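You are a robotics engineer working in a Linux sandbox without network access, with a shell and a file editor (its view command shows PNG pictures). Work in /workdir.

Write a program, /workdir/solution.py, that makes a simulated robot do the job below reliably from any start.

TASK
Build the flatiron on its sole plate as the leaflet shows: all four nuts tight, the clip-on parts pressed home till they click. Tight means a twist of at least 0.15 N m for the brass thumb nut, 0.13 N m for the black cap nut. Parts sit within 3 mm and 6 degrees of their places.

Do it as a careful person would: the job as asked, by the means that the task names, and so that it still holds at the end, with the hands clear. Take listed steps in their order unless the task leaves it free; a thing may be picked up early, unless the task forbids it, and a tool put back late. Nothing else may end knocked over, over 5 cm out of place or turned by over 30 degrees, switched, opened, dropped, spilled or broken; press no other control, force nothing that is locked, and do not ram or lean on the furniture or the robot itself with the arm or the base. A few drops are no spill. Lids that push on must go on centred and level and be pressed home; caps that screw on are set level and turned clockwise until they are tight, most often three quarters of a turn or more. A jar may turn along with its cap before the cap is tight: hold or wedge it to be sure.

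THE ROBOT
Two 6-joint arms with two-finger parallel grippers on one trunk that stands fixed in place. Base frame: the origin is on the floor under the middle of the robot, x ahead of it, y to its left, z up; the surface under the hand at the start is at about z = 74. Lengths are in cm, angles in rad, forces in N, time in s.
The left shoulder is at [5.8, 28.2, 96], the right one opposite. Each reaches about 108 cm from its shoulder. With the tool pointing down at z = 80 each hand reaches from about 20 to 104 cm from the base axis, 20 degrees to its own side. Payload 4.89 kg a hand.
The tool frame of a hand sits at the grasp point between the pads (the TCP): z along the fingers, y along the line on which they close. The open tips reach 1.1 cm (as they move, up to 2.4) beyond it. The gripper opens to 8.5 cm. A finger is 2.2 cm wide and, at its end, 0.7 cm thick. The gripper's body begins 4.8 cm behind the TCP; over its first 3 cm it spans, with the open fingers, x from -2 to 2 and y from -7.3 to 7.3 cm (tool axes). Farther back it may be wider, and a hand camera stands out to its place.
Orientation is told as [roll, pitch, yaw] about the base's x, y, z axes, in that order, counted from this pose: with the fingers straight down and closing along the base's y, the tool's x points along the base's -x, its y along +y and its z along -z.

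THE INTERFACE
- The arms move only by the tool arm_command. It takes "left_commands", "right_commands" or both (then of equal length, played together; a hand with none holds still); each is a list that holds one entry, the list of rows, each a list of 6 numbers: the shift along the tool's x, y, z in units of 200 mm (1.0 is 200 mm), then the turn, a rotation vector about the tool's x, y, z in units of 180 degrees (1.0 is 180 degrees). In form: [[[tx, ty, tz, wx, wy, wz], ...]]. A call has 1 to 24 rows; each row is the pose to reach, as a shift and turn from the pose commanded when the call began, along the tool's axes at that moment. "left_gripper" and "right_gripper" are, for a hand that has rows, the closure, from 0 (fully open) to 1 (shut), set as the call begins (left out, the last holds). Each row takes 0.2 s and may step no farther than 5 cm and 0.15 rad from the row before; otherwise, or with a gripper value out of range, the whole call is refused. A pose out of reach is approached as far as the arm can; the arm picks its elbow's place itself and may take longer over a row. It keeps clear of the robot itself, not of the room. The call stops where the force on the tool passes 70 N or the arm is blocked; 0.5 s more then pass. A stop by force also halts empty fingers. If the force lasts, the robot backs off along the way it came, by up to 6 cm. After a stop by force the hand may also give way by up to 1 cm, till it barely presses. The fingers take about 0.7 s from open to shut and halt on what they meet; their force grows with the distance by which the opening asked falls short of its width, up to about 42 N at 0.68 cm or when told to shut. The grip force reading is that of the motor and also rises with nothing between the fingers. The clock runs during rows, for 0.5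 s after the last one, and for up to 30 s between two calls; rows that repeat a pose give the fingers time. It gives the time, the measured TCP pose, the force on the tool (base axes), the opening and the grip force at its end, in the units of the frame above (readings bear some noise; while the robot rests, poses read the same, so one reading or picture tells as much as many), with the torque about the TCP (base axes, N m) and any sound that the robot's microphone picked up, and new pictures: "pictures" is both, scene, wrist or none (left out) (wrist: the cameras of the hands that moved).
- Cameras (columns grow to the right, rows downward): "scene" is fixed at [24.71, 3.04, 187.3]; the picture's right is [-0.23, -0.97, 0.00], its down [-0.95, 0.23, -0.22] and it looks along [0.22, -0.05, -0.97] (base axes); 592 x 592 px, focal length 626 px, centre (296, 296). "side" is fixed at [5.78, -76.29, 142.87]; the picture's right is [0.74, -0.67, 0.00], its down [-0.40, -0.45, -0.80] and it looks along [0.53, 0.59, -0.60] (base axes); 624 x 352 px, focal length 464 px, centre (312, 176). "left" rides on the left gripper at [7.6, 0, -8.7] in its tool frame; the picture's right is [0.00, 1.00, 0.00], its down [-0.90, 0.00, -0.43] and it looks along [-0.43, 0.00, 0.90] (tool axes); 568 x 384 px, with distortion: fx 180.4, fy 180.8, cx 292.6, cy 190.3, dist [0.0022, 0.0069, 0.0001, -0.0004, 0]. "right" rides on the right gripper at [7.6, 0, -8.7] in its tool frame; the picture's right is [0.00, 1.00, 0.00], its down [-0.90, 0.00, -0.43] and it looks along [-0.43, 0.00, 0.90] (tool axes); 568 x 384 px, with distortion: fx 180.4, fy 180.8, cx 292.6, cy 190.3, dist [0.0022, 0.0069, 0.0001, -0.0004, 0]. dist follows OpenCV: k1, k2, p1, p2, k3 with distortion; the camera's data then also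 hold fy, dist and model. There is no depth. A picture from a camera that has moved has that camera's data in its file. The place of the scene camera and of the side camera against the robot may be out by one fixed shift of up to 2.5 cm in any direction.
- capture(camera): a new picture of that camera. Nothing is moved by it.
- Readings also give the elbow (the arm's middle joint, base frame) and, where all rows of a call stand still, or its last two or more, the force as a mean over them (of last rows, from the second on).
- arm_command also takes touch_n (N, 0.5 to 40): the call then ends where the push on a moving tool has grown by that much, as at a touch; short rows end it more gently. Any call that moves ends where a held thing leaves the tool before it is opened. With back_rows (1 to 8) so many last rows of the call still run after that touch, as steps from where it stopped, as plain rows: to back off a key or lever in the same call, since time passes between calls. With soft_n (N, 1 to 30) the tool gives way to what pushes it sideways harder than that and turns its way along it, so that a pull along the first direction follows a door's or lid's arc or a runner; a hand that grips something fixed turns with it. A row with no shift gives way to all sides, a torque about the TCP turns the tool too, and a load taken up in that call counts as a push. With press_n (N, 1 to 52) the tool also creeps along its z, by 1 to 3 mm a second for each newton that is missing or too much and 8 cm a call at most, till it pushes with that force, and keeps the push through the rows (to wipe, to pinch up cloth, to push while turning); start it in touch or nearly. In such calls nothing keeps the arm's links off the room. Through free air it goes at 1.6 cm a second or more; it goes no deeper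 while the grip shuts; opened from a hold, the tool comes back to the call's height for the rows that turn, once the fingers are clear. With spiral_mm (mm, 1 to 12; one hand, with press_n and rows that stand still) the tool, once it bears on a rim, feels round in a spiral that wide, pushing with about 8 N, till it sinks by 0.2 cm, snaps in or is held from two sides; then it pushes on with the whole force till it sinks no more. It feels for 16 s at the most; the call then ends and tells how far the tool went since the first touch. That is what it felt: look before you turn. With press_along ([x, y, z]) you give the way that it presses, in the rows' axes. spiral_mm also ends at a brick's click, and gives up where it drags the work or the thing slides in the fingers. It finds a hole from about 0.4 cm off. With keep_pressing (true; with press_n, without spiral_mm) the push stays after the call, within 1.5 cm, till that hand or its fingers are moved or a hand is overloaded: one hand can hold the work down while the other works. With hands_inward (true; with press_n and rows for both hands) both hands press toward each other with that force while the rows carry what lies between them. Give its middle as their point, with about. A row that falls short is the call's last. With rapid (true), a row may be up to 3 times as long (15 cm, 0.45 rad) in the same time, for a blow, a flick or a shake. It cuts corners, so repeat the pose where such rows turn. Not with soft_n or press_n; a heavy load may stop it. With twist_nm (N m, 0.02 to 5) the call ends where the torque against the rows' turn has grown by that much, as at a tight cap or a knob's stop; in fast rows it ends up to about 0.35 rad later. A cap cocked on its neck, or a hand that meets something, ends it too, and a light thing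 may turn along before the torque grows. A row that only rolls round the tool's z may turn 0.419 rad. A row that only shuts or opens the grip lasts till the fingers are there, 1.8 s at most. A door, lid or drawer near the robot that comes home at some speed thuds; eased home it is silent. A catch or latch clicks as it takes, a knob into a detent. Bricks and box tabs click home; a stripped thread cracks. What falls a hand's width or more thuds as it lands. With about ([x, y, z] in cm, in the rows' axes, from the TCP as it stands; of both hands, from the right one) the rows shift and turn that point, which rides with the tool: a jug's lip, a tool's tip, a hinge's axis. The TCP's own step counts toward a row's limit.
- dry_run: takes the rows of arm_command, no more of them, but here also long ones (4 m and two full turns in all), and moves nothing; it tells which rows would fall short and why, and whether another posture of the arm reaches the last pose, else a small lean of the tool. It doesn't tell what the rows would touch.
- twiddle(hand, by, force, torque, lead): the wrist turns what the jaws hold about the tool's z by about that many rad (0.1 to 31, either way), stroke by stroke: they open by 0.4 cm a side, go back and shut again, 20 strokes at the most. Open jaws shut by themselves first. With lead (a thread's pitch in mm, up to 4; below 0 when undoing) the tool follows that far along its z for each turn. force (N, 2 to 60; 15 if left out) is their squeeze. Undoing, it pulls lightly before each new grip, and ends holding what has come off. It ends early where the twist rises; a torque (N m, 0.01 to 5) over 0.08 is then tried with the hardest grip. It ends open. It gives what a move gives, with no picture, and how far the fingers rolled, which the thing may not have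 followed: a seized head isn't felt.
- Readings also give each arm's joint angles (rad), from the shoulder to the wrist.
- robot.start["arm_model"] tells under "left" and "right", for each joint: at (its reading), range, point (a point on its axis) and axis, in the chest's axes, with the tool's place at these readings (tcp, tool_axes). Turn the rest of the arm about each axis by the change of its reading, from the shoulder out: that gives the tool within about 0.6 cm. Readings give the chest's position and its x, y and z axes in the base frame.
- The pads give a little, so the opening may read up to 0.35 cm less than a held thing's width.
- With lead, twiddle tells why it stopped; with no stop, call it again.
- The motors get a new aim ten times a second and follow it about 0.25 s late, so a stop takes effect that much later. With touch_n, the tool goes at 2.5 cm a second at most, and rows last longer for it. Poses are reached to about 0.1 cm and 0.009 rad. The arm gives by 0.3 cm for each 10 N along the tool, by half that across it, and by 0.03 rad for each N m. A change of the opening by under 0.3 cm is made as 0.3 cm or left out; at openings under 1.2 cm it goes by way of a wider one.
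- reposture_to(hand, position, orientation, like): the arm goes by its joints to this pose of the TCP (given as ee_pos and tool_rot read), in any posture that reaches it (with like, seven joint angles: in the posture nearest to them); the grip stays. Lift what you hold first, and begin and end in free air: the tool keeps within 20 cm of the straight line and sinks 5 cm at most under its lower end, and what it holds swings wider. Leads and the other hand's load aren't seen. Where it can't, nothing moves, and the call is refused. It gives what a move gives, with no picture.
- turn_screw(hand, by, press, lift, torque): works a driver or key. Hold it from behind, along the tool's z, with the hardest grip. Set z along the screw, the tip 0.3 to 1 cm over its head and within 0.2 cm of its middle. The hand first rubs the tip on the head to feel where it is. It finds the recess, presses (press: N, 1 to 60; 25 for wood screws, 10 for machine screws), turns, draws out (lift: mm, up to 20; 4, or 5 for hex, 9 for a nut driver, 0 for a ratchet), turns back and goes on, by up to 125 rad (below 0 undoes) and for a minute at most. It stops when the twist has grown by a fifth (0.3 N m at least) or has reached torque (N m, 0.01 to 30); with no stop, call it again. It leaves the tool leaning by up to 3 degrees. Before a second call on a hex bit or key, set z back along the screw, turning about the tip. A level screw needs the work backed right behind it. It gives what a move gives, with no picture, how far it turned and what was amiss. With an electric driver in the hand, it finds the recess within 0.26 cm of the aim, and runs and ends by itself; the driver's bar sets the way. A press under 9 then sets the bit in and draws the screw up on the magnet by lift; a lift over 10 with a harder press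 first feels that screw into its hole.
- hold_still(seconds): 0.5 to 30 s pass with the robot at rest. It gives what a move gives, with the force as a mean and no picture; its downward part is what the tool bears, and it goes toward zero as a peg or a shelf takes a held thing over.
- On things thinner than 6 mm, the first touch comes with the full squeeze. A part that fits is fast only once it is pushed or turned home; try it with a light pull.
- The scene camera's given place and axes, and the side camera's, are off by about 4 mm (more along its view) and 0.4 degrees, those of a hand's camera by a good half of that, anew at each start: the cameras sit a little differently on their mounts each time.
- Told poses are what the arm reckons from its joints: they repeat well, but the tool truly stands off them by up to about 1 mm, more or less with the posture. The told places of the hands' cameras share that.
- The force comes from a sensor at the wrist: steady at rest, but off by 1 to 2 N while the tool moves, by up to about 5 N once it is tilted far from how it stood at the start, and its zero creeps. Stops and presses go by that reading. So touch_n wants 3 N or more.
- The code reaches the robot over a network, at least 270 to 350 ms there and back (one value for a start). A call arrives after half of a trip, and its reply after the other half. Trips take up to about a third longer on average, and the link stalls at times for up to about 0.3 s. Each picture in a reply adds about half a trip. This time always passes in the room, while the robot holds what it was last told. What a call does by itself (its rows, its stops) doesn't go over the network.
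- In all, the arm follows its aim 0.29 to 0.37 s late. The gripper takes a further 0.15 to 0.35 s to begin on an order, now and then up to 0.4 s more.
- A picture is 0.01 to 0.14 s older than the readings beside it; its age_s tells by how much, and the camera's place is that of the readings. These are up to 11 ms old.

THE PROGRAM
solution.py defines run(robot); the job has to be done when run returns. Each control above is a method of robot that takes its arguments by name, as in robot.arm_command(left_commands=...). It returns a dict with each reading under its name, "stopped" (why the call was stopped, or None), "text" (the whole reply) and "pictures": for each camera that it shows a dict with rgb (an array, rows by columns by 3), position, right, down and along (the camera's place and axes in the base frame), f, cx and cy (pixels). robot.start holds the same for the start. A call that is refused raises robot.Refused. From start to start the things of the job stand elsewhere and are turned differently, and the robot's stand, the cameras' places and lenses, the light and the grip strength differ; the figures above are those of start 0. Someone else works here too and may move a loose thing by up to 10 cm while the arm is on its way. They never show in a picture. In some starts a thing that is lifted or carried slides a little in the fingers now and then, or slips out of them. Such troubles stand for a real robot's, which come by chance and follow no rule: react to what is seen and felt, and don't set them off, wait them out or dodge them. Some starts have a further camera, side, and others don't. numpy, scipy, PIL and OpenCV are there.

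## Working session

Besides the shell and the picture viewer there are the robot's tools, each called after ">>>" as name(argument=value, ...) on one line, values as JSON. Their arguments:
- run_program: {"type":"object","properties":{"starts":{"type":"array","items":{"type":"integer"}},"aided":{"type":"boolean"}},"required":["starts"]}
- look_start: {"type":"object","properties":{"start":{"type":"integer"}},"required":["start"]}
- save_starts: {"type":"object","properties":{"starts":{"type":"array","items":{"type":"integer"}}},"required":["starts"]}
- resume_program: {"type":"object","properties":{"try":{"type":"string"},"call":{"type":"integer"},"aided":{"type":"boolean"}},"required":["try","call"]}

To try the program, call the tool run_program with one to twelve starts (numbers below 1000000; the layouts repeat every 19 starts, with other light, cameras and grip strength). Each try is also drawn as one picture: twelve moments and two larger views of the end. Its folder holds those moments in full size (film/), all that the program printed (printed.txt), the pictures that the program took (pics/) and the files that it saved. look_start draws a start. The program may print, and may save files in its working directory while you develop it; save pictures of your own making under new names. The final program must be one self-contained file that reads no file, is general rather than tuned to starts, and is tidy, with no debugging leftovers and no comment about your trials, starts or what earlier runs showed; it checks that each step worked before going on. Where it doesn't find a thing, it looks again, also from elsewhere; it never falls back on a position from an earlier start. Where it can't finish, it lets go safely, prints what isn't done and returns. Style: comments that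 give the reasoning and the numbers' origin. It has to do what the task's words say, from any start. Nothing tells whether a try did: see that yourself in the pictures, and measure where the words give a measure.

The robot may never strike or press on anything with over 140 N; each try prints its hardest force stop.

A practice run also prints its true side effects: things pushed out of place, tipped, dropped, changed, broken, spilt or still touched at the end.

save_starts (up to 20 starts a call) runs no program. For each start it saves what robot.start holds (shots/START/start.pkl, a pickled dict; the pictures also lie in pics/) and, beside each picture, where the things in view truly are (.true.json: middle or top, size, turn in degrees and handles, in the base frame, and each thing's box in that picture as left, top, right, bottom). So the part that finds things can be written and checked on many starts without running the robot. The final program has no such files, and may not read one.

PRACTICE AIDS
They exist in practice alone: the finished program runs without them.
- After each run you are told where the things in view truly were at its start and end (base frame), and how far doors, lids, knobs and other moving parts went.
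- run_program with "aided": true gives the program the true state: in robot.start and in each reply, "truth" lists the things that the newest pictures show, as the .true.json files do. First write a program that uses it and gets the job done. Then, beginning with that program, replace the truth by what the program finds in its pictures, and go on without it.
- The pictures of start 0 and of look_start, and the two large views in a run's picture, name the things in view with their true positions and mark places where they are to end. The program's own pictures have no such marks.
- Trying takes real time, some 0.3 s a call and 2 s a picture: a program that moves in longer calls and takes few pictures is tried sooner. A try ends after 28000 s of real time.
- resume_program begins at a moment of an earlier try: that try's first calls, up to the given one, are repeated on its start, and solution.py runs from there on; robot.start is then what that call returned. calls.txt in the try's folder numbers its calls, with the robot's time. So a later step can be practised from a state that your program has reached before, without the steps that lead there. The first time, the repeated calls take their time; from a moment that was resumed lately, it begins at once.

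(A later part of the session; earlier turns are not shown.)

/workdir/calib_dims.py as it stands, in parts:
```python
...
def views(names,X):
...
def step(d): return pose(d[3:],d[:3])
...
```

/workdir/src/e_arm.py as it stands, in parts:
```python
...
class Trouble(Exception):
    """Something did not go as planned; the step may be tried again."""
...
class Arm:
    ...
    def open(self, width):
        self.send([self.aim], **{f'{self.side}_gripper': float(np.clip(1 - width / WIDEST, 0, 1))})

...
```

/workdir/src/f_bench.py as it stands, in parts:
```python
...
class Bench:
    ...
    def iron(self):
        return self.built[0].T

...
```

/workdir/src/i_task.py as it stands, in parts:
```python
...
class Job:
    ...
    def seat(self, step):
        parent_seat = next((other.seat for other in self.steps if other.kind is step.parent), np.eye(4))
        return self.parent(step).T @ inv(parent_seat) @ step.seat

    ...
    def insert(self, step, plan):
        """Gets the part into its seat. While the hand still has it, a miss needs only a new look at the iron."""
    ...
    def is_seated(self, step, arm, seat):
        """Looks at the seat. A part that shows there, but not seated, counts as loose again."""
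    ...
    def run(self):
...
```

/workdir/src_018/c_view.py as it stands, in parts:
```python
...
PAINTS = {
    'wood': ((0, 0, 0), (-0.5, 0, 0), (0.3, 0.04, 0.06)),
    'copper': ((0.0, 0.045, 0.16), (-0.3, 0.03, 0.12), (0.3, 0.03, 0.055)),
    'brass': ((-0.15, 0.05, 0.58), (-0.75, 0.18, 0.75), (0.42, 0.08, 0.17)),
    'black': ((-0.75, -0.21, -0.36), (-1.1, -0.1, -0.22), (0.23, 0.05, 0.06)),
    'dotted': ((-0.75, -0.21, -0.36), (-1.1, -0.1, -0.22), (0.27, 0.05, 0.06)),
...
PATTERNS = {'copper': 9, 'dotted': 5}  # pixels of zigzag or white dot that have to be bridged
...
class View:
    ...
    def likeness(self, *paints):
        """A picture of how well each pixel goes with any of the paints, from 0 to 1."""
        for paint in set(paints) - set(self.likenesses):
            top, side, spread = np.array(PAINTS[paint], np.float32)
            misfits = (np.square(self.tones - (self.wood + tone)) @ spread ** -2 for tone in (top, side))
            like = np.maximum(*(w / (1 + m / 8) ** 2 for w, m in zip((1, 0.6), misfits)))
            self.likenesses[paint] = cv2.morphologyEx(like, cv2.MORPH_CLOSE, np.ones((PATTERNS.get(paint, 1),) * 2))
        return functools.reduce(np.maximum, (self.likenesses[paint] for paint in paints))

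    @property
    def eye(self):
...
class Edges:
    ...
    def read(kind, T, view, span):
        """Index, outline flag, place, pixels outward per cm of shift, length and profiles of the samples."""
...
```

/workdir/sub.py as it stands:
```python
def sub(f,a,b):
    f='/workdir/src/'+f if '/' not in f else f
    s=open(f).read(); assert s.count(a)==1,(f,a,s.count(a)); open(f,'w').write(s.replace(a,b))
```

```bash
cd /workdir; cat src/g_plan.py src/h_hands.py
```

```text
# ----------------------------------------------------------------------------
# Choosing how to hold a part and where to put it down
# ----------------------------------------------------------------------------

class Grasp:
    """The tool's pose in a part's frame. The tips reach by depth beyond the middle of the grip."""

    def __init__(self, grip, approach, side, depth, offset=0.0):
        self.grip, self.width = grip, grip.width
        across = side * grip.across
        self.T = pose(grip.middle, np.c_[np.cross(across, approach), across, approach])
        self.T = self.T @ pose((offset, 0, depth - tip(grip.width)))


class Hold:
    """The grasp that a hand has on what it holds."""

    def __init__(self, arm):
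        self.width, self.T = round(arm.width, 1), inv(arm.held.T)


def fitting_grasps(kind):
    return [Grasp(grip, -EZ, side, grip.middle[2] - grip.tips)
            for grip in kind.grips if grip.tips is not None for side in (1, -1)]


class Station:
    """The hand on a part that has the pose T: how wide the fingers can open there, and what speaks against it."""

    def __init__(self, arm, ground, T, grasp, backs=(0,), raised=0.0):
        self.T, self.grasp, self.tool = T, grasp, T @ grasp.T
        self.cost = np.inf
        poses = [shifted(self.tool @ pose(-back * EZ), raised * EZ) for back in backs]
        # Play between pad and part, and margin round the hand, from ample to tight.
        for cost, (play, margin) in enumerate(((0.7, 0.5), (0.55, 0.25), (0.35, 0.25), (0.3, 0))):
            self.opening = min(grasp.width + 2 * play, WIDEST)
            checks = [(poses[0], grasp.width)] + [(P, self.opening) for P in poses]
            if all(ground.overlap(carry(P, gripper_cloud(width)), margin) < -0.04 for P, width in checks):
                self.joints = arm.chain.solve(self.tool)
                around = poses[-1], shifted(poses[-1], 8 * EZ)
                if self.joints is not None and all(arm.chain.solve(P, 0.06) is not None for P in around):
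                    self.cost = cost + 0.2 * np.abs(self.joints - arm.chain.home)[4:].sum()
                return


def cheapest(options):
    best = min(options, key=lambda option: option.cost, default=None)
    return best if best and np.isfinite(best.cost) else None


def plan_pick(arm, ground, thing, grasp):
    """The hand comes in along its fingers, so that line has to be free as well."""
    twins = thing.kind.twins if thing.T[2, 2] ** 2 > 0.5 else [np.eye(4), turned(z=PI)][:2 - thing.kind.spin % 2]
    return cheapest(Station(arm, ground, thing.T @ twin, grasp, (0, 1.5, 3.5)) for twin in twins)


def plan_seat(arm, ground, kind, seat, grasp):
    """The fingers may end a little short: the part is let go 0.5 cm above its seat at the most."""
    return cheapest(Station(arm, ground, seat @ twin, grasp, raised=0.5) for twin in kind.twins)


class Plan:
    def __init__(self, arm, pick, place, cost=0.0):
        self.arm, self.pick, self.place = arm, pick, place
        self.cost = cost + pick.cost + place.cost if pick and place else np.inf


def plan_fit(arm, ground, thing, seat):
    """Takes a part that stands more or less upright straight to its seat."""
    if thing.T[2, 2] < 0.75:
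        return None
    kind = thing.kind
    return cheapest(Plan(arm, plan_pick(arm, ground, thing, grasp), plan_seat(arm, ground, kind, seat, grasp),
                         0.0 if kind is DIAL else 1.5 * kind.grips.index(grasp.grip))
                    for grasp in fitting_grasps(kind))


DEPTHS = (1.0, 0.7, 0.45, 0.25, 0.05, -0.15)


def turning_grasps(thing, rest):
    """Grasps with which a part can be taken as it lies and put down in another way, best first.

    The hand leans one way as it takes the part and the other way as it lets go. Each grasp comes with
    the part's pose above a floor at height 0. Where the fingers would meet the floor first, the part
    drops the last millimetres, or is let go leaning by less than half of what would topple it.
    """
    kind, up = thing.kind, rest[2, :3]
    found = []
    for grip in kind.grips:
        if abs(grip.across @ up) > 0.2:
            continue
        corners = np.vstack([fingers(grip.width).corners, HAND.corners])
        aside = np.cross(grip.across, up)
        for way, lean, short in itertools.product((1, -1), np.arange(0, 1.15, 0.09), (0, 0.12, 0.24, 0.36)):
            approach = -np.cos(lean) * up - way * np.sin(lean) * aside
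            if max((thing.T @ twin)[2, :3] @ -approach for twin in kind.twins) < 0.45 or short > lean:
                continue
            T = rest @ pose(turn=-way * short * grip.across)
            body = carry(T, kind.shape.corners - kind.shape.centroid)
            base = carry(rest, kind.shape.corners - kind.shape.centroid)
            foot = base[base[:, 2] < base[:, 2].min() + 0.05]
            if short > 0.5 * np.arctan2(np.abs(foot @ (rest[:3, :3] @ aside)).max(), -foot[0, 2]):
                continue
            T = shifted(T, -(body[:, 2].min() + carry(T, kind.shape.centroid)[2]) * EZ)
            for side, depth, offset in itertools.product((1, -1), DEPTHS, np.arange(-3, 4) * 0.25):
                grasp = Grasp(grip, approach, side, depth, offset)
                drop = max(0.0, 0.12 - carry(T @ grasp.T, corners)[:, 2].min())
                if drop < 0.35:
                    cost = 6 * short + 8 * drop + 3 * (1 - depth) ** 2 + 3 * (depth < 0) + 2 * offset ** 2 + 0.5 * lean
                    found.append((cost + 0.2 * norm(grip.middle - kind.shape.centroid), grasp, shifted(T, drop * EZ)))
    return sorted(found, key=lambda option: option[0])


def plan_spot(arm, ground, thing, T, grasp, joints, away=0.0):
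    """A clear spot on the board near the part, with room round it to take it up again."""
    shape = thing.kind.shape
    spots = carry(ground.board, np.mgrid[-13:14:2, -39:40:2, 0:1].reshape(3, -1).T)
    spots = spots[(ground.under(spots, 3.0) < BOARD_TOP + 0.02) & (norm(spots - thing.centre, axis=1) > away)]
    options = []
    for spot in sorted(spots, key=lambda spot: norm(spot - thing.centre) + 0.5 * norm(spot - ground.board[:3, 3])):
        for yaw in np.arange(8) * PI / 4:
            there = pose(spot, (0, 0, yaw)) @ shifted(T, -carry(T, shape.centroid) * (1, 1, 0))
            points = carry(there, shape.cloud)
            if ground.under(points, 1.5).max() < BOARD_TOP + 0.02 and ground.under(points).min() > BOARD_TOP - 0.02:
                place = Station(arm, ground, there, grasp)
                if np.isfinite(place.cost):
                    place.cost += 0.15 * np.abs(place.joints - joints).sum() + 0.02 * norm(spot - thing.centre)
                    options.append(place)
        if len(options) > 30:
            break
    return cheapest(options)


def plan_turn(arm, ground, thing, rest, away=0.0):
    """Takes a part and puts it down on the board in the given way."""
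    plans = []
    floor = ground.under(thing.cloud).min()
    for cost, grasp, T in turning_grasps(thing, rest):
        if plans and cost > min(plan[0] for plan in plans):
            break
        corners = np.vstack([fingers(grasp.width).corners, HAND.corners])
        if max(carry(thing.T @ twin @ grasp.T, corners)[:, 2].min() for twin in thing.kind.twins) > floor + 0.12:
            pick = plan_pick(arm, ground, thing, grasp)
            if pick:
                plans.append((cost + 0.6 * pick.cost, pick, T))
    for cost, pick, T in sorted(plans, key=lambda plan: plan[0])[:4]:
        place = plan_spot(arm, ground, thing, T, pick.grasp, pick.joints, away)
        if place:
            return Plan(arm, pick, place)
    return None


def plan_clear(arm, ground, thing, away=0.0):
    """Takes a part to a clear spot, lying in the way that needs the least turning."""
    kind = thing.kind
    for rest in sorted(kind.rests, key=lambda rest: -max((thing.T @ twin)[2, :3] @ rest[2, :3] for twin in kind.twins)):
        plan = rest is not UPSIDE_DOWN and plan_turn(arm, ground, thing, rest, away)
        if plan:
            return plan
    return None


def plan_hand_over(giver, taker, ground, thing, seat):
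    """The handle lies on its side and is too long to be turned between the fingers. So one hand takes it by one
    end of its grip and leans it halfway over, and the other takes it from its top. Gives both hands' plans."""
    side = np.sign(thing.T[2, 1])
    top, flank = unit(np.array([0, -giver.sign, 1.0])), side * unit(np.array([0, giver.sign, 1.0]))
    grasps = [(Grasp(grip, -side * EY, way, depth), depth)
              for grip, way, depth in itertools.product(HANDLE.grips[2:], (1, -1), (0.9, 0.5))]
    for ahead, height in itertools.product((-3, 3), (92, 98)):
        meeting = pose((ground.board[0, 3] + ahead, 0, height), np.c_[np.cross(flank, top), flank, top]) @ pose(-5 * EZ)
        given = cheapest(Plan(giver, plan_pick(giver, ground, thing, grasp), Station(giver, ground, meeting, grasp),
                              -2 * depth) for grasp, depth in grasps)
        taken = given and cheapest(
            Plan(taker, Station(taker, ground, meeting, grasp, (0, 10)), plan_seat(taker, ground, HANDLE, seat, grasp))
            for grasp in fitting_grasps(HANDLE) if norm(grasp.grip.middle - given.pick.grasp.grip.middle) > 4.2)
        if taken:
            return given, taken
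    return None


def plan_unload(arm, ground):
    """A spot for what the hand holds, in the way to lie that leans the hand least."""
    kind, grasp = arm.held.kind, Hold(arm)
    lying = max((rest @ twin for rest in kind.rests for twin in kind.twins), key=lambda T: -(T @ grasp.T)[2, 2])
    lowest = min(carry(lying, kind.shape.corners)[:, 2].min(),
                 carry(lying @ grasp.T, gripper_cloud(grasp.width))[:, 2].min() - 0.12)
    return plan_spot(arm, ground, Thing(kind, arm.tool @ arm.held.T), shifted(lying, -lowest * EZ), grasp, arm.chain.home)


# ----------------------------------------------------------------------------
# Taking parts, turning them over and putting them down
# ----------------------------------------------------------------------------

def pick(bench, thing, plan):
    arm, station, kind, grasp = plan.arm, plan.pick, thing.kind, plan.pick.grasp
    bench.take_turn(arm)
    arm.open(station.opening)
    arm.travel(station.tool @ pose(-3.5 * EZ), bench.ground())
    # The part may have been moved while the arm was on its way.
    view = arm.look()
    seen = fit(kind, thing.T, [view], LEVEL, (4, 2))
    score = agreement(kind, seen, [view])
    keep(f'hover_{kind.name}', [view], Thing(kind, seen, score), thing.T)  #DEV
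    log('hover', kind.name, score, (seen - thing.T)[:3, 3])  #DEV
    if score < 0.3 * thing.score or gap(seen, thing.T)[0] > 0.4:
        raise Trouble(f'the {kind.name} has moved')
    if arm.touch(station.tool):
        raise Trouble(f'the fingers met something beside the {kind.name}')
    if not arm.close_on(grasp.width):
        raise Trouble(f'the fingers missed the {kind.name}')
    # The pads centre the part and line it up; only along them does it keep the place that was seen.
    miss = carry(inv(arm.tool) @ station.T, grasp.grip.middle) - carry(inv(grasp.T), grasp.grip.middle)
    arm.held = Thing(kind, shifted(inv(grasp.T), miss * (1, 0, 1)), thing.score)
    bench.loose.remove(thing)
    arm.lift(4)


def check_held(arm):
    """Parts may slide in the fingers, downward and about the line of the grip; the picture tells how far."""
    held, view = arm.held, arm.look(past_load=False)
    kind, T, axes = held.kind, arm.tool @ held.T, arm.tool[:3, :3]
    pads = carry(arm.tool, (0, 0, tip(arm.width) - 0.5))
    slack = (0.02, 0.15, 0.02, 0.3, 0.03, 0.3) if kind.large else (0.01, 0.03, 0.01, 0.04, 0.02, 0.3)
    options = []
    for pitch, drop in itertools.product((0, 0.1, -0.1, 0.2, -0.2, 0.35, -0.35), (0, 0.3)):
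        start = shifted(nudged(T, pads, axes, np.array([0, pitch, 0, 0, 0, 0])), -drop * EZ)
        seen = fit(kind, start, [view], slack, (4, 3, 2), axes)
        distance, angle = gap(T, seen)
        score = agreement(kind, seen, [view])
        options.append((score - 0.1 * distance - (0.1 if kind.large else 0.5) * angle, score, seen))
    _, score, seen = max(options, key=lambda option: option[0])
    keep(f'held_{kind.name}', [view], Thing(kind, seen, score), T)  #DEV
    log('held', kind.name, agreement(kind, T, [view]), score, 'shift', carry(inv(arm.tool) @ seen, carry(inv(T), pads)) - carry(inv(arm.tool), pads), 'turn', rotvec(inv(arm.tool) @ seen @ inv(held.T)))  #DEV
    if score < 0.15:
        raise Trouble(f'the {kind.name} sits askew in the fingers')
    held.T = inv(arm.tool) @ seen


def put_down(bench, arm, station):
    held = arm.held
    goal = station.T @ inv(held.T)
    if arm.chain.solve(shifted(goal, 2 * EZ), 0.06) is None:
        goal = station.tool
    arm.travel(shifted(goal, 2 * EZ), bench.ground())
    arm.touch(shifted(goal, -0.05 * EZ), 0.15)
    bench.loose.append(Thing(held.kind, goal @ held.T, held.score))
    arm.let_go(station.opening)


def relocate(bench, thing, plan):
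    pick(bench, thing, plan)
    check_held(plan.arm)
    put_down(bench, plan.arm, plan.place)


def set_aside(bench, thing):
    """Moves a part that is in another one's way; tells whether there was a way to."""
    for arm in bench.arms_for(thing.centre):
        bench.inspect(arm, thing)
        plan = plan_clear(arm, bench.ground(thing), thing, away=10)
        if plan:
            relocate(bench, thing, plan)
            return True
    return False


def hand_over(bench, thing, given, taken):
    giver, taker, meeting = given.arm, taken.arm, given.place.T
    pick(bench, thing, given)
    ground = bench.ground()
    check_held(giver)
    giver.travel(meeting @ inv(giver.held.T), ground)
    check_held(giver)
    giver.settle(meeting @ inv(giver.held.T))
    taker.open(taken.pick.opening + 1)
    taker.travel(taken.pick.tool @ pose(-10 * EZ), ground)
    taker.move(taken.pick.tool @ pose(-4 * EZ))
    # The two arms' own reckonings differ by a few mm, so the second hand goes by what it sees.
    view = taker.look().behind([(fingers(round(giver.width, 1)), giver.tool)])
    seen = fit(thing.kind, giver.tool @ giver.held.T, [view], (0.02,) * 3 + (0.2,) * 3, (5, 3, 2))
    keep('meeting', [view], Thing(thing.kind, seen, agreement(thing.kind, seen, [view])), meeting)  #DEV
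    log('meeting', agreement(thing.kind, seen, [view]), (seen - meeting)[:3, 3], rotvec(inv(meeting) @ seen))  #DEV
    if agreement(thing.kind, seen, [view]) < 0.2:
        raise Trouble(f'the {thing.kind.name} is not where the hands were to meet')
    if taker.touch(seen @ taken.pick.grasp.T) or not taker.close_on(taken.pick.grasp.width):
        raise Trouble(f'the second hand missed the {thing.kind.name}')
    giver.held, taker.held = None, Thing(thing.kind, inv(taken.pick.grasp.T), thing.score)
    giver.open(given.pick.opening + 0.6)
    giver.move(giver.aim @ pose(-12 * EZ), 2.0)
    bench.park(giver)


def tidy_up(bench):
    """Gets both hands clear and empty. What a hand holds is put down on the board, wherever that is now."""
    for arm in sorted(bench.arms, key=lambda arm: arm.held is not None):
        arm.rest()
        if arm.held:
            arm.lift(5)
        elif not arm.parked:
            arm.open(arm.width + 0.6)
            arm.move(arm.aim @ pose(-4 * EZ), 1.0)
            bench.park(arm)
    for arm in bench.arms:
        if arm.held:
            bench.find_board()
            bench.take_turn(arm)
            station = plan_unload(arm, bench.ground())
            if station is None:
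                raise Trouble(f'there is no room to put the {arm.held.kind.name} down')
            put_down(bench, arm, station)
            bench.park(arm)
```

```bash
cd /workdir; cat src/i_task.py; cat dev.py; cat solution.py
```

```text
# ----------------------------------------------------------------------------
# The leaflet's steps
# ----------------------------------------------------------------------------

class Step:
    """A part and its seat on the iron.

    parent:  the part that shows best where the seat is, and is therefore measured first
    engaged: the part has found its way in once it is no higher than this above its seat
    clips:   whether it has to be pressed home
    twist:   the torque at which a nut counts as tight
    """

    def __init__(self, kind, seat, parent, engaged, clips=False, twist=0.0):
        self.kind, self.seat, self.parent, self.engaged = kind, pose(seat), parent, engaged
        self.clips, self.twist = clips, twist
        self.done = False
        self.brought = False  # whether the part has been over its seat, so that it may have stayed there


def leaflet_steps():
    """The seats' heights are the sums of the parts' thicknesses. A clip begins to bear 0.3 to 0.4 cm above its
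    seat and a nut meets its thread at 0.5 cm, whereas a part that has missed stands at 0.6 cm or more."""
    return [
        Step(HEATER, (0, 0, 0), SOLE, 0.7),
        Step(INSULATOR, (0, 0, 0.4), SOLE, 0.7),
        Step(PRESSURE_PLATE, (0, 0, 0.8), SOLE, 0.4),
        Step(BRASS_NUT, (STUD, 0, 1.4), SOLE, 0.7, twist=0.15),
        Step(BRASS_NUT, (-STUD, 0, 1.4), SOLE, 0.7, twist=0.15),
        Step(TERMINAL, (-6.6, 0, 1.4), SOLE, 0.35, clips=True),
        Step(FUSE, (-2.0, -2.15, 1.84), SOLE, 0.6, clips=True),
        Step(THERMOSTAT, (0, 0, 1.4), SOLE, 0.35, clips=True),
        Step(COVER, (0, 0, 0), SOLE, 0.3),
        Step(DECK, (0, 0, 3.5), COVER, 0.3),
        Step(CAP_NUT, (STUD, 0, 4.2), DECK, 0.7, twist=0.13),
        Step(CAP_NUT, (-STUD, 0, 4.2), DECK, 0.7, twist=0.13),
        Step(DIAL, (0, 0, 4.2), DECK, 0.55, clips=True),
        Step(HANDLE, (0, 0, 4.2), DECK, 0.45, clips=True),
        Step(LAMP, (6.52, 0, 9.67), HANDLE, 0.55, clips=True),
        Step(HEEL_REST, (-8.57, 0, 4.95), HANDLE, 0.7, clips=True),
        Step(CORD_GUARD, (-6.63, 0, 9.67), HANDLE, 0.55, clips=True),
    ]


class Job:
    ATTEMPTS = 6

    def __init__(self, robot):
        self.bench = Bench(robot)
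        self.steps = leaflet_steps()

    def parent(self, step):
        return next(thing for thing in self.bench.built if thing.kind is step.parent)

    def seat(self, step):
        parent_seat = next((other.seat for other in self.steps if other.kind is step.parent), np.eye(4))
        return self.parent(step).T @ inv(parent_seat) @ step.seat

    def fetch(self, step):
        """Brings the step's part into a hand in a way that it can be fitted; gives that hand's plan."""
        for _ in range(6):
            things = [thing for thing in self.bench.loose if thing.kind is step.kind]
            if not things:
                raise Trouble(f'the {step.kind.name} is not to be seen')
            plan = self.take(step, max(things, key=lambda thing: thing.score + 0.3 * thing.T[2, 2]))
            if plan:
                return plan
        raise Trouble(f'the {step.kind.name} does not stay upright')

    def take(self, step, thing):
        """Takes the part if it can be fitted as it lies. Else frees it or turns it over, and gives None."""
        bench, seat = self.bench, self.seat(step)
        for arm in bench.arms_for(thing.centre):
            bench.inspect(arm, thing)
            if any(set_aside(bench, other) for other in bench.loose if other.lies_on(thing)):
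                return None
            ground = bench.ground(thing)
            plan = plan_fit(arm, ground, thing, seat)
            if plan:
                pick(bench, thing, plan)
                return plan
            if thing.kind is HANDLE:
                plans = plan_hand_over(arm, bench.other(arm), ground, thing, seat)
                if plans:
                    hand_over(bench, thing, *plans)
                    return plans[1]
            else:
                plan = plan_turn(arm, ground, thing, UPRIGHT)
            plan = plan or plan_clear(arm, ground, thing)
            if plan:
                relocate(bench, thing, plan)
                return None
        neighbours = sorted((other for other in bench.loose if other is not thing), key=thing.distance)
        if any(set_aside(bench, other) for other in neighbours if thing.distance(other) < 5):
            return None
        raise Trouble(f'there is no way to take the {step.kind.name}')

    def line_up(self, step, plan):
        """Holds the part just above its seat, which is measured with the hand turned as it will work there."""
        bench, arm, parent = self.bench, plan.arm, self.parent(step)
        check_held(arm)
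        views = bench.views_of(arm, parent, pose(turn=plan.place.tool[:3, :3]))
        seen = bench.measure(parent, views)
        keep(f'parent_{parent.kind.name}', views, seen, parent.T)  #DEV
        log('parent', parent.kind.name, seen.score, seen.T[:3, 3], (seen.T - parent.T)[:3, 3], heading(seen.T[:, 0]))  #DEV
        if seen.score < 0.3:
            raise Trouble(f'the {parent.kind.name} is not where it was')
        parent.T = seen.T
        seat = min((self.seat(step) @ twin for twin in step.kind.twins), key=lambda T: gap(T, plan.place.T)[1])
        ground = bench.ground()
        lift = max(ground.overlap(carry(seat, step.kind.shape.cloud), 0.25), 0.6) + 0.8
        step.brought = True
        arm.travel(shifted(seat @ inv(arm.held.T), (lift + 0.5) * EZ), ground)
        check_held(arm)
        arm.settle(shifted(seat @ inv(arm.held.T), lift * EZ))
        return seat

    def lower(self, step, arm, seat):
        """Lowers the part until it touches, and feels round for the hole if it stands on a rim."""
        def height():
            return (arm.tool @ arm.held.T - seat)[2, 3]

        arm.touch(shifted(arm.aim, (-0.15 - height()) * EZ), 0.15)
        log('lowered', (arm.tool @ arm.held.T - seat)[:3, 3])  #DEV
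        for width in (3, 3, 5):
            if height() > step.engaged:
                arm.press(12, spiral_mm=width)
                if step.kind.large:
                    check_held(arm)
                log('spiralled', (arm.tool @ arm.held.T - seat)[:3, 3], arm.force)  #DEV
        if height() > step.engaged:
            raise Trouble(f'the {step.kind.name} does not go in')

    def insert(self, step, plan):
        """Gets the part into its seat. While the hand still has it, a miss needs only a new look at the iron."""
        for attempts_left in (2, 1, 0):
            try:
                seat = self.line_up(step, plan)
                checkpoint(self, 'lined', plan, seat)  #DEV
                self.lower(step, plan.arm, seat)
                return seat
            except Trouble as trouble:
                if not (attempts_left and plan.arm.held):
                    raise
                print(f'{trouble}; lining up again')
                log('TROUBLE in hand', trouble)  #DEV
                plan.arm.rest()
                plan.arm.lift(6)
                self.bench.find_board()
                self.bench.take_turn(plan.arm)

    @staticmethod
    def press_home(arm):
        """Clips take 5 to 45 N; 52 N is the most that the robot presses with."""
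        for force in (22, 52, 52):
            if not arm.clicked:
                arm.press(force)
                log('pressed', force, arm.tool[:3, 3], arm.clicked)  #DEV

    def push_home(self, step, arm, seat):
        """Presses on the part's top with the shut fingers, for a part that sinks deeper than they can follow."""
        top = carry(seat, step.kind.shape.corners)[:, 2].max()
        tool = shifted(levelled_hand(arm.aim), (*seat[:2, 3], top + tip(0)))
        arm.open(0)
        arm.move(shifted(tool, 1.5 * EZ), 1.0)
        arm.touch(shifted(tool, -0.3 * EZ), 0.15)
        log('top', arm.tool[:3, 3] - tool[:3, 3])  #DEV
        self.press_home(arm)
        arm.lift(4)

    @staticmethod
    def tighten(step, arm, seat):
        """Lets the nut level itself on its thread, then turns it down: some six turns at a pitch of 0.8 mm.

        The finger tips stay 0.7 cm above the seat, clear of the pockets. Half as much torque again
        as is needed covers the sensor's error, and it has to be met twice running.
        """
        tool = shifted(levelled_hand(arm.aim), (*(arm.tool @ arm.held.T)[:2, 3], seat[2, 3] + 0.7 + tip(arm.width)))
        arm.held = None
        arm.open(arm.width + 0.8)
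        stops = 0
        for _ in range(9):
            arm.settle(tool)
            arm.call('twiddle', hand=arm.side, by=12.0, lead=0.8, torque=1.5 * step.twist)
            stops = stops + 1 if 'torque asked' in (arm.reply['stopped'] or '') else 0
            if stops == 2:
                return True
        return False

    def is_seated(self, step, arm, seat):
        """Looks at the seat. A part that shows there, but not seated, counts as loose again."""
        bench, kind = self.bench, step.kind
        views = bench.views_of(arm, Thing(kind, seat), levelled_hand(arm.aim))
        for height in (0, 0.6, 1.3, 2.1, 3, 4, 5):
            T = fit(kind, shifted(seat, height * EZ), views, FREE, (5, 3, 2))
            seen = Thing(kind, T, agreement(kind, T, views))
            best = seen if height == 0 or seen.score > best.score + 0.1 else best
        off = carry(inv(seat), best.centre) - kind.shape.middle
        # The fuse's roll and the turn of a round part mean nothing; a small part's tilt is seen to 0.05 rad.
        axis = 0 if kind is FUSE else 2
        tilt = norm(np.cross(best.T[:3, axis], seat[:3, axis]))
        keep(f'placed_{kind.name}', views, best, seat)  #DEV
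        log('PLACED', kind.name, best.score, off, tilt, rotvec(inv(seat) @ best.T))  #DEV
        if best.score > 0.3 and norm(off[:2]) < 0.5 and off[2] < 0.22 and tilt < (0.05 if kind.large else 0.15):
            return True
        if best.score > 0.3:
            bench.loose.append(best)
        return False

    def complete(self, step, seat):
        self.bench.built.append(Thing(step.kind, seat))
        step.done = True
        checkpoint(self, 'placed')  #DEV

    def do(self, step):
        plan = self.fetch(step)
        arm = plan.arm
        arm.clicked = False
        seat = self.insert(step, plan)
        if step.clips and step.kind is not FUSE:
            self.press_home(arm)
        tight = not step.twist or self.tighten(step, arm, seat)
        arm.let_go(plan.place.opening)
        if step.clips and not arm.clicked:
            self.push_home(step, arm, seat)
        if step.clips and arm.clicked:
            self.is_seated(step, arm, seat)  #DEV
            self.bench.loose = [t for t in self.bench.loose if norm(t.centre - seat[:3, 3]) > 4]  #DEV
        elif not (self.is_seated(step, arm, seat) and tight):
            raise Trouble(f'the {step.kind.name} is not home')
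        self.complete(step, seat)

    def start_over(self, step):
        """Finds out afresh where everything is."""
        bench = self.bench
        tidy_up(bench)
        bench.survey([other.kind for other in self.steps if not other.done])
        if step.brought and not step.done:
            step.brought = False
            arm = bench.right
            bench.take_turn(arm)
            if self.is_seated(step, arm, self.seat(step)) and not step.twist:
                arm.clicked = False
                if step.clips:
                    self.push_home(step, arm, self.seat(step))
                self.complete(step, self.seat(step))

    def run(self):
        for step in (step for step in self.steps if not step.done):
            for attempt in range(self.ATTEMPTS):
                try:
                    if attempt or not self.bench.surveys:
                        self.start_over(step)
                        checkpoint(self, 'surveyed')  #DEV
                    if not step.done:
                        self.do(step)
                    break
                except Trouble as trouble:
                    print(f'{trouble}; starting over with the {step.kind.name}')
                    log('TROUBLE', trouble)  #DEV
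            if not step.done:
                break
        self.finish()

    def finish(self):
        for _ in range(3):
            try:
                tidy_up(self.bench)
                break
            except Trouble as trouble:
                print(trouble)
        undone = [step.kind.name for step in self.steps if not step.done]
        print('not fitted: ' + ', '.join(undone) if undone else 'the flatiron is built')
"""dev: load src/*.py into one namespace, with logging helpers"""
import os; os.environ['OMP_NUM_THREADS']=os.environ['OPENBLAS_NUM_THREADS']='1'
import glob,pickle,sys,time,json,copyreg,traceback
for _f in sorted(glob.glob('/workdir/src/*.py')):
    exec(compile(open(_f).read(),_f,'exec'),globals())
cv2.setNumThreads(1)
np.set_printoptions(precision=3,suppress=True,linewidth=200)
KINDS={k.name:k for k in list(globals().values()) if isinstance(k,Kind)}
def _kind(n): return KINDS[n]
copyreg.pickle(Kind,lambda k:(_kind,(k.name,)))
class Proxy:
    """counts calls, logs them to log.txt"""
    now=None
    def __init__(s,robot): s._r=robot; s.n=0; s.t=0; s.start=robot.start; s.Refused=robot.Refused; Proxy.now=s; s.last=robot.start; s.f=open('log.txt','a',buffering=1)
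    def __getattr__(s,name):
        def f(**k):
            r=getattr(s._r,name)(**k); s.n+=1; s.t=r.get('t',s.t); s.last=r
            opts={a:b for a,b in k.items() if not a.endswith('commands') and a not in('rapid','pictures')}
            extra=[l for l in r['text'].split('\n') if not l.startswith(('left_','right_','chest','t:')) and 'joints allow' not in l and 'picture' not in l.lower() and l.strip()]
            if opts or extra or name!='arm_command':
                h='left' if 'left_commands' in k or k.get('hand')=='left' else 'right'
                s.f.write(f"      [{s.n} {s.t:.0f}s] {name} {opts} -> {r.get(h+'_ee_pos')} w={r.get(h+'_gripper_width')} F={r.get(h+'_wrist_force')} M={r.get(h+'_torque')} {' | '.join(extra)}\n")
            return r
        return f
def log(*a):
    p=Proxy.now; t=' '.join(f'{x:.3f}' if isinstance(x,float) else str(x) for x in a)
    if p: p.f.write(f'[{p.n} {p.t:.0f}s] {t}\n')
    else: print(t)
def _pack(v): return dict(rgb=cv2.imencode('.png',v.rgb.astype(np.uint8))[1],f=v.focal[0],fy=v.focal[1],cx=v.centre[0]+.5,cy=v.centre[1]+.5,dist=v.lens,camera=v.camera,tool=v.tool,w=round(2*v.screens[0][0].pieces[0][:,1].min(),1))
def _unpack(p):
    v=View(dict(p,rgb=cv2.imdecode(p['rgb'],1)),p['camera'],[(fingers(p['w']),p['tool'])]); v.tool=p['tool']; return v
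def keep(tag,views,*rest):
    if Proxy.now: pickle.dump(([_pack(v) for v in views],rest),open(f'k{Proxy.now.n:04}_{tag}.pkl'.replace(' ','_'),'wb'))
def kept(f):
    v,rest=pickle.load(open(f,'rb')); return ([_unpack(p) for p in v],*rest)
def overlay(K,T,v,n=300,half=None,gam=.7,dots=True,more=()):
    S=K.shape; c=v.project(carry(T,S.middle))
    h=half or max(12,np.abs(v.project(carry(T,S.corners))-c).max()*1.25); h=min(h,250); s=n/2/h
    A=np.array([[s,0,n/2-s*c[0]],[0,s,n/2-s*c[1]]]); im=cv2.warpAffine(v.rgb[...,::-1].copy(),A,(n,n),flags=cv2.INTER_CUBIC); im=(255*(np.clip(im,0,255)/255.)**gam).astype(np.uint8)
    if dots:
      for (k,t),col in zip([(K,T),*more],[(255,255,0)]+[(255,0,255)]*9):
        for q in v.project(Edges(k,t,[v],2).points)@A[:,:2].T+A[:,2]: cv2.circle(im,(int(q[0]*16),int(q[1]*16)),12,col,-1,cv2.LINE_AA,4)
    return im
def sheet(ims,cols,out='/workdir/v/a.png'):
    ims=list(ims)+[ims[0]*0]*(-len(ims)%cols); cv2.imwrite(out,np.vstack([np.hstack(ims[i:i+cols]) for i in range(0,len(ims),cols)]))
def guarded(f):
    def run(robot):
        try: f(Proxy(robot))
        except Exception: log('CRASH',traceback.format_exc()); print('crash')
    return run
def checkpoint(job,tag,*rest):
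    p=Proxy.now; arms=job.bench.arms; saved=[(a.robot,a.reply) for a in arms]
    for a in arms: a.robot=None; a.reply={k:v for k,v in a.reply.items() if k not in('pictures','truth')}
    pickle.dump((job,*rest),open(f'c{p.n:04}_{tag}.pkl'.replace(' ','_'),'wb'))
    for a,(r,q) in zip(arms,saved): a.robot=r; a.reply=q
def restore(robot,run,n):
    job,*rest=pickle.load(open(glob.glob(f'/workdir/runs/{run}/c{n:04}_*.pkl')[0],'rb')); robot.n=n
    for a in job.bench.arms:
        a.robot=robot
        a.chain.highest[2:4]=np.minimum(a.chain.highest[2:4],(2.76,4.65)); a.clicked=False; a.parking=pose((40,66*a.sign,106))@DOWN; a.held_width=a.width
    for old,new in zip(job.steps,leaflet_steps()): keepers={k:v for k,v in old.__dict__.items() if k in('done','brought')}; old.__dict__.update(new.__dict__); old.__dict__.update(keepers)
    return (job,*rest)
def _grip(n,i): return KINDS[n].grips[i]
copyreg.pickle(Grip,lambda g:next((_grip,(k.name,k.grips.index(g))) for k in KINDS.values() if g in k.grips))
import sys; sys.path.insert(0,'/workdir')
from dev import *
@guarded
def run(robot):
    j,=restore(robot,'018_start20',649)
    j.run()
```

View /workdir/runs/019_start20/film.png

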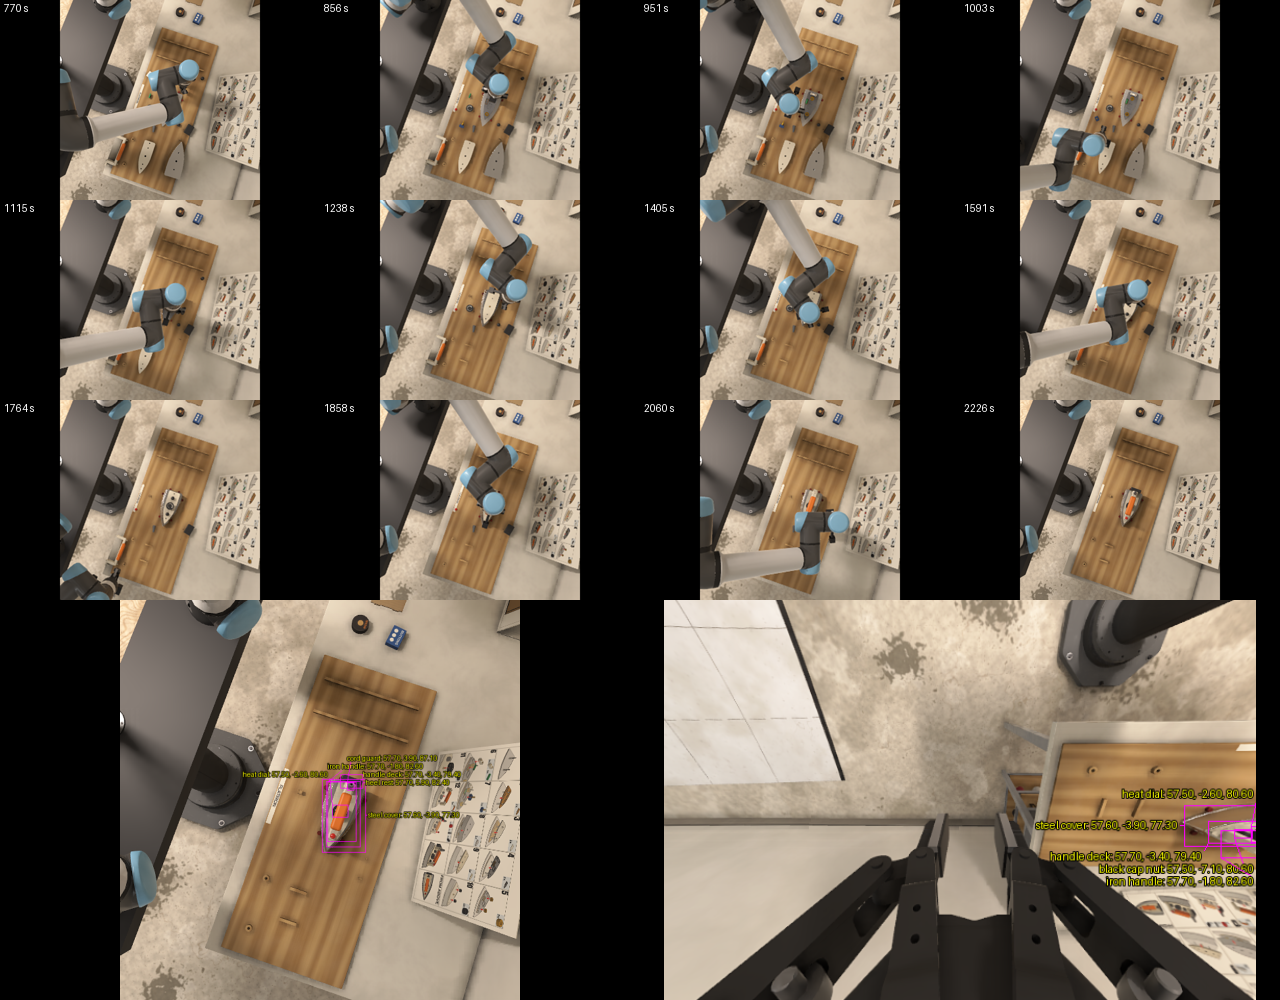

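```bash
cd /workdir; ls v pics | head -60; ls runs; free -m; nproc; python --version
```

```text
pics:

v:
a.png
b.png
c.png
d.png
002_start0
003_start0
004_start18
005_start0
005_start1
005_start2
005_start3
006_start2
007_start0
007_start1
007_start10
007_start11
007_start2
007_start3
007_start4
007_start5
007_start6
007_start7
007_start8
007_start9
008_start12
008_start13
008_start14
008_start15
008_start16
008_start17
008_start18
010_start19
010_start20
010_start21
010_start22
010_start23
010_start24
010_start25
010_start26
010_start27
010_start28
011_start31
012_start31
013_start23
013_start24
013_start27
013_start30
013_start36
014_start1
015_start1
016_start20
017_start20
018_start20
019_start20
               total        used        free      shared  buff/cache   available
Mem:            3984         272        3769          13         134        3712
Swap:              0           0           0
2
Python 3.13.15
```

```bash
cd /workdir; ls runs/002_start0 runs/002_start0/pics runs/003_start0 runs/003_start0/pics | head -70
```

```text
runs/002_start0:
a0.pkl
calls.txt
film
film.png
pics
printed.txt
solution.py

runs/002_start0/pics:
000_left.json
000_left.png
000_right.json
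000_right.png
000_scene.json
000_scene.png
000_side.json
000_side.png
003_right.json
003_right.png
006_right.json
006_right.png

runs/003_start0:
calls.txt
film
film.png
l0.pkl
l1.pkl
l2.pkl
l3.pkl
l4.pkl
l5.pkl
l6.pkl
l7.pkl
l8.pkl
l9.pkl
pics
printed.txt
solution.py

runs/003_start0/pics:
000_left.json
000_left.png
000_right.json
000_right.png
000_scene.json
000_scene.png
000_side.json
000_side.png
006_right.json
006_right.png
008_right.json
008_right.png
011_right.json
011_right.png
013_right.json
013_right.png
015_right.json
015_right.png
018_right.json
018_right.png
020_right.json
020_right.png
022_right.json
022_right.png
025_right.json
025_right.png
027_right.json
027_right.png
```

```bash
cd /workdir; python - <<'E'
import cv2,numpy as np,glob
fs=sorted(glob.glob('runs/003_start0/pics/0*_right.png'))[1:]
ims=[cv2.resize(cv2.imread(f),None,fx=.6,fy=.6) for f in fs]
ims+= [ims[0]*0]*(-len(ims)%4)
cv2.imwrite('v/a.png',np.vstack([np.hstack(ims[i:i+4]) for i in range(0,len(ims),4)])); print(fs)
E
```

```text
['runs/003_start0/pics/006_right.png', 'runs/003_start0/pics/008_right.png', 'runs/003_start0/pics/011_right.png', 'runs/003_start0/pics/013_right.png', 'runs/003_start0/pics/015_right.png', 'runs/003_start0/pics/018_right.png', 'runs/003_start0/pics/020_right.png', 'runs/003_start0/pics/022_right.png', 'runs/003_start0/pics/025_right.png', 'runs/003_start0/pics/027_right.png']
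```

View /workdir/v/a.png

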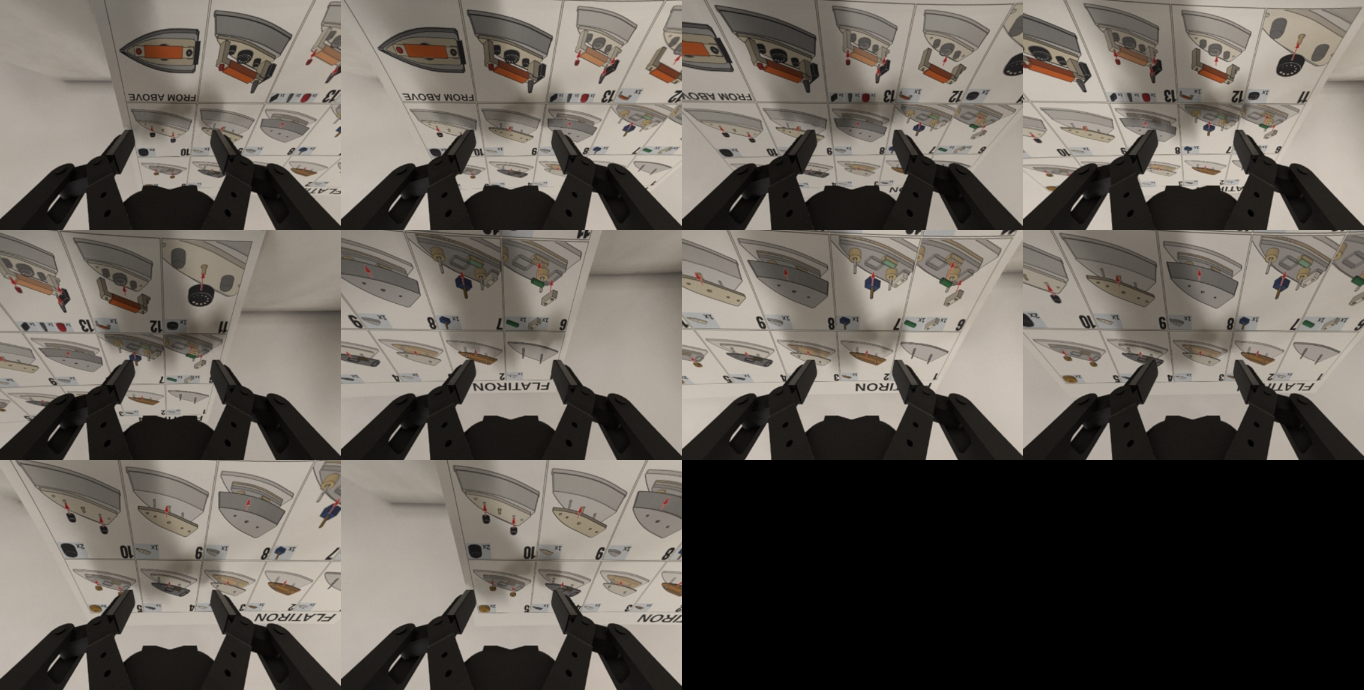

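```bash
cd /workdir; cat sub.py
python - <<'E'
from sub import sub
sub('i_task.py','''        if step.clips and arm.clicked:
            self.is_seated(step, arm, seat)  #DEV
            self.bench.loose = [t for t in self.bench.loose if norm(t.centre - seat[:3, 3]) > 4]  #DEV
        elif not (self.is_seated(step, arm, seat) and tight):
            raise Trouble(f'the {step.kind.name} is not home')
''','''        # A click is proof enough; anything else is looked at.
        if not (step.clips and arm.clicked) and not (self.is_seated(step, arm, seat) and tight):
            raise Trouble(f'the {step.kind.name} is not home')
''')
sub('i_task.py','''        if best.score > 0.3:
            bench.loose.append(best)
''','''        if best.score > 0.3:
            others = [thing for thing in bench.loose if thing.kind is not kind or norm(thing.centre - best.centre) > 2]
            bench.loose = others + [best]
''')
sub('c_view.py','''        for paint in set(paints) - set(self.likenesses):
            top, side, spread = np.array(PAINTS[paint], np.float32)
            misfits = (np.square(self.tones - (self.wood + tone)) @ spread ** -2 for tone in (top, side))
            like = np.maximum(*(w / (1 + m / 8) ** 2 for w, m in zip((1, 0.6), misfits)))
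            self.likenesses[paint] = cv2.morphologyEx(like, cv2.MORPH_CLOSE, np.ones((PATTERNS.get(paint, 1),) * 2))
''','''        for paint in set(paints) - set(self.likenesses):
            for earlier in set(self.likenesses) - set(paints):
                del self.likenesses[earlier]
            top, side, spread = np.array(PAINTS[paint], np.float32)
            misfits = (np.square(self.tones - (self.wood + tone)) @ spread ** -2 for tone in (top, side))
            like = np.maximum(*(w / (1 + m / 8) ** 2 for w, m in zip((1, 0.6), misfits)))
            self.likenesses[paint] = cv2.morphologyEx(like, cv2.MORPH_CLOSE, np.ones((PATTERNS.get(paint, 1),) * 2))
''')
E
cat > head.txt <<'E'
"""Builds the flatiron on its sole plate, in the order of the leaflet.

The hand cameras find the board and the parts: by colour and silhouette first, then by fitting each
part's shape to the edges in close views. Parts that lie on their side are stood up, and each one is
looked at again in the fingers, lowered by touch and then pressed till it clicks or turned till it is
tight. Whenever a check fails, the hands are emptied and the bench is surveyed afresh.
"""
E
cat > build.py <<'E'
import glob,sys,shutil,os
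if sys.argv[1:2]==['dev']:
    body=sys.argv[2] if len(sys.argv)>2 else 'Job(robot).run()'
    open('/workdir/solution.py','w').write("import sys; sys.path.insert(0,'/workdir')\nfrom dev import *\n@guarded\ndef run(robot):\n    "+body.replace('; ','\n    ')+"\n")
else:
    t=open('/workdir/head.txt').read()+''.join(l for f in sorted(glob.glob('/workdir/src/*.py')) for l in open(f) if '#DEV' not in l)
    t+='\n\ndef run(robot):\n    Job(robot).run()\n'
    out=sys.argv[1] if sys.argv[1:] else '/workdir/solution.py'
    open(out,'w').write(t); compile(t,out,'exec')
    print(len(t.split('\n')),'lines; long:',[i+1 for i,l in enumerate(t.split('\n')) if len(l)>120])
E
python build.py /tmp/final.py; python build.py dev; cat solution.py; python -c "import pyflakes" ; python -c "import pycodestyle"
```

```text
def sub(f,a,b):
    f='/workdir/src/'+f if '/' not in f else f
    s=open(f).read(); assert s.count(a)==1,(f,a,s.count(a)); open(f,'w').write(s.replace(a,b))
1971 lines; long: [712, 754, 758, 1026, 1186, 1587]
import sys; sys.path.insert(0,'/workdir')
from dev import *
@guarded
def run(robot):
    Job(robot).run()Traceback (most recent call last):
  File "<string>", line 1, in <module>
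    import pyflakes
ModuleNotFoundError: No module named 'pyflakes'
Traceback (most recent call last):
  File "<string>", line 1, in <module>
    import pycodestyle
ModuleNotFoundError: No module named 'pycodestyle'
```

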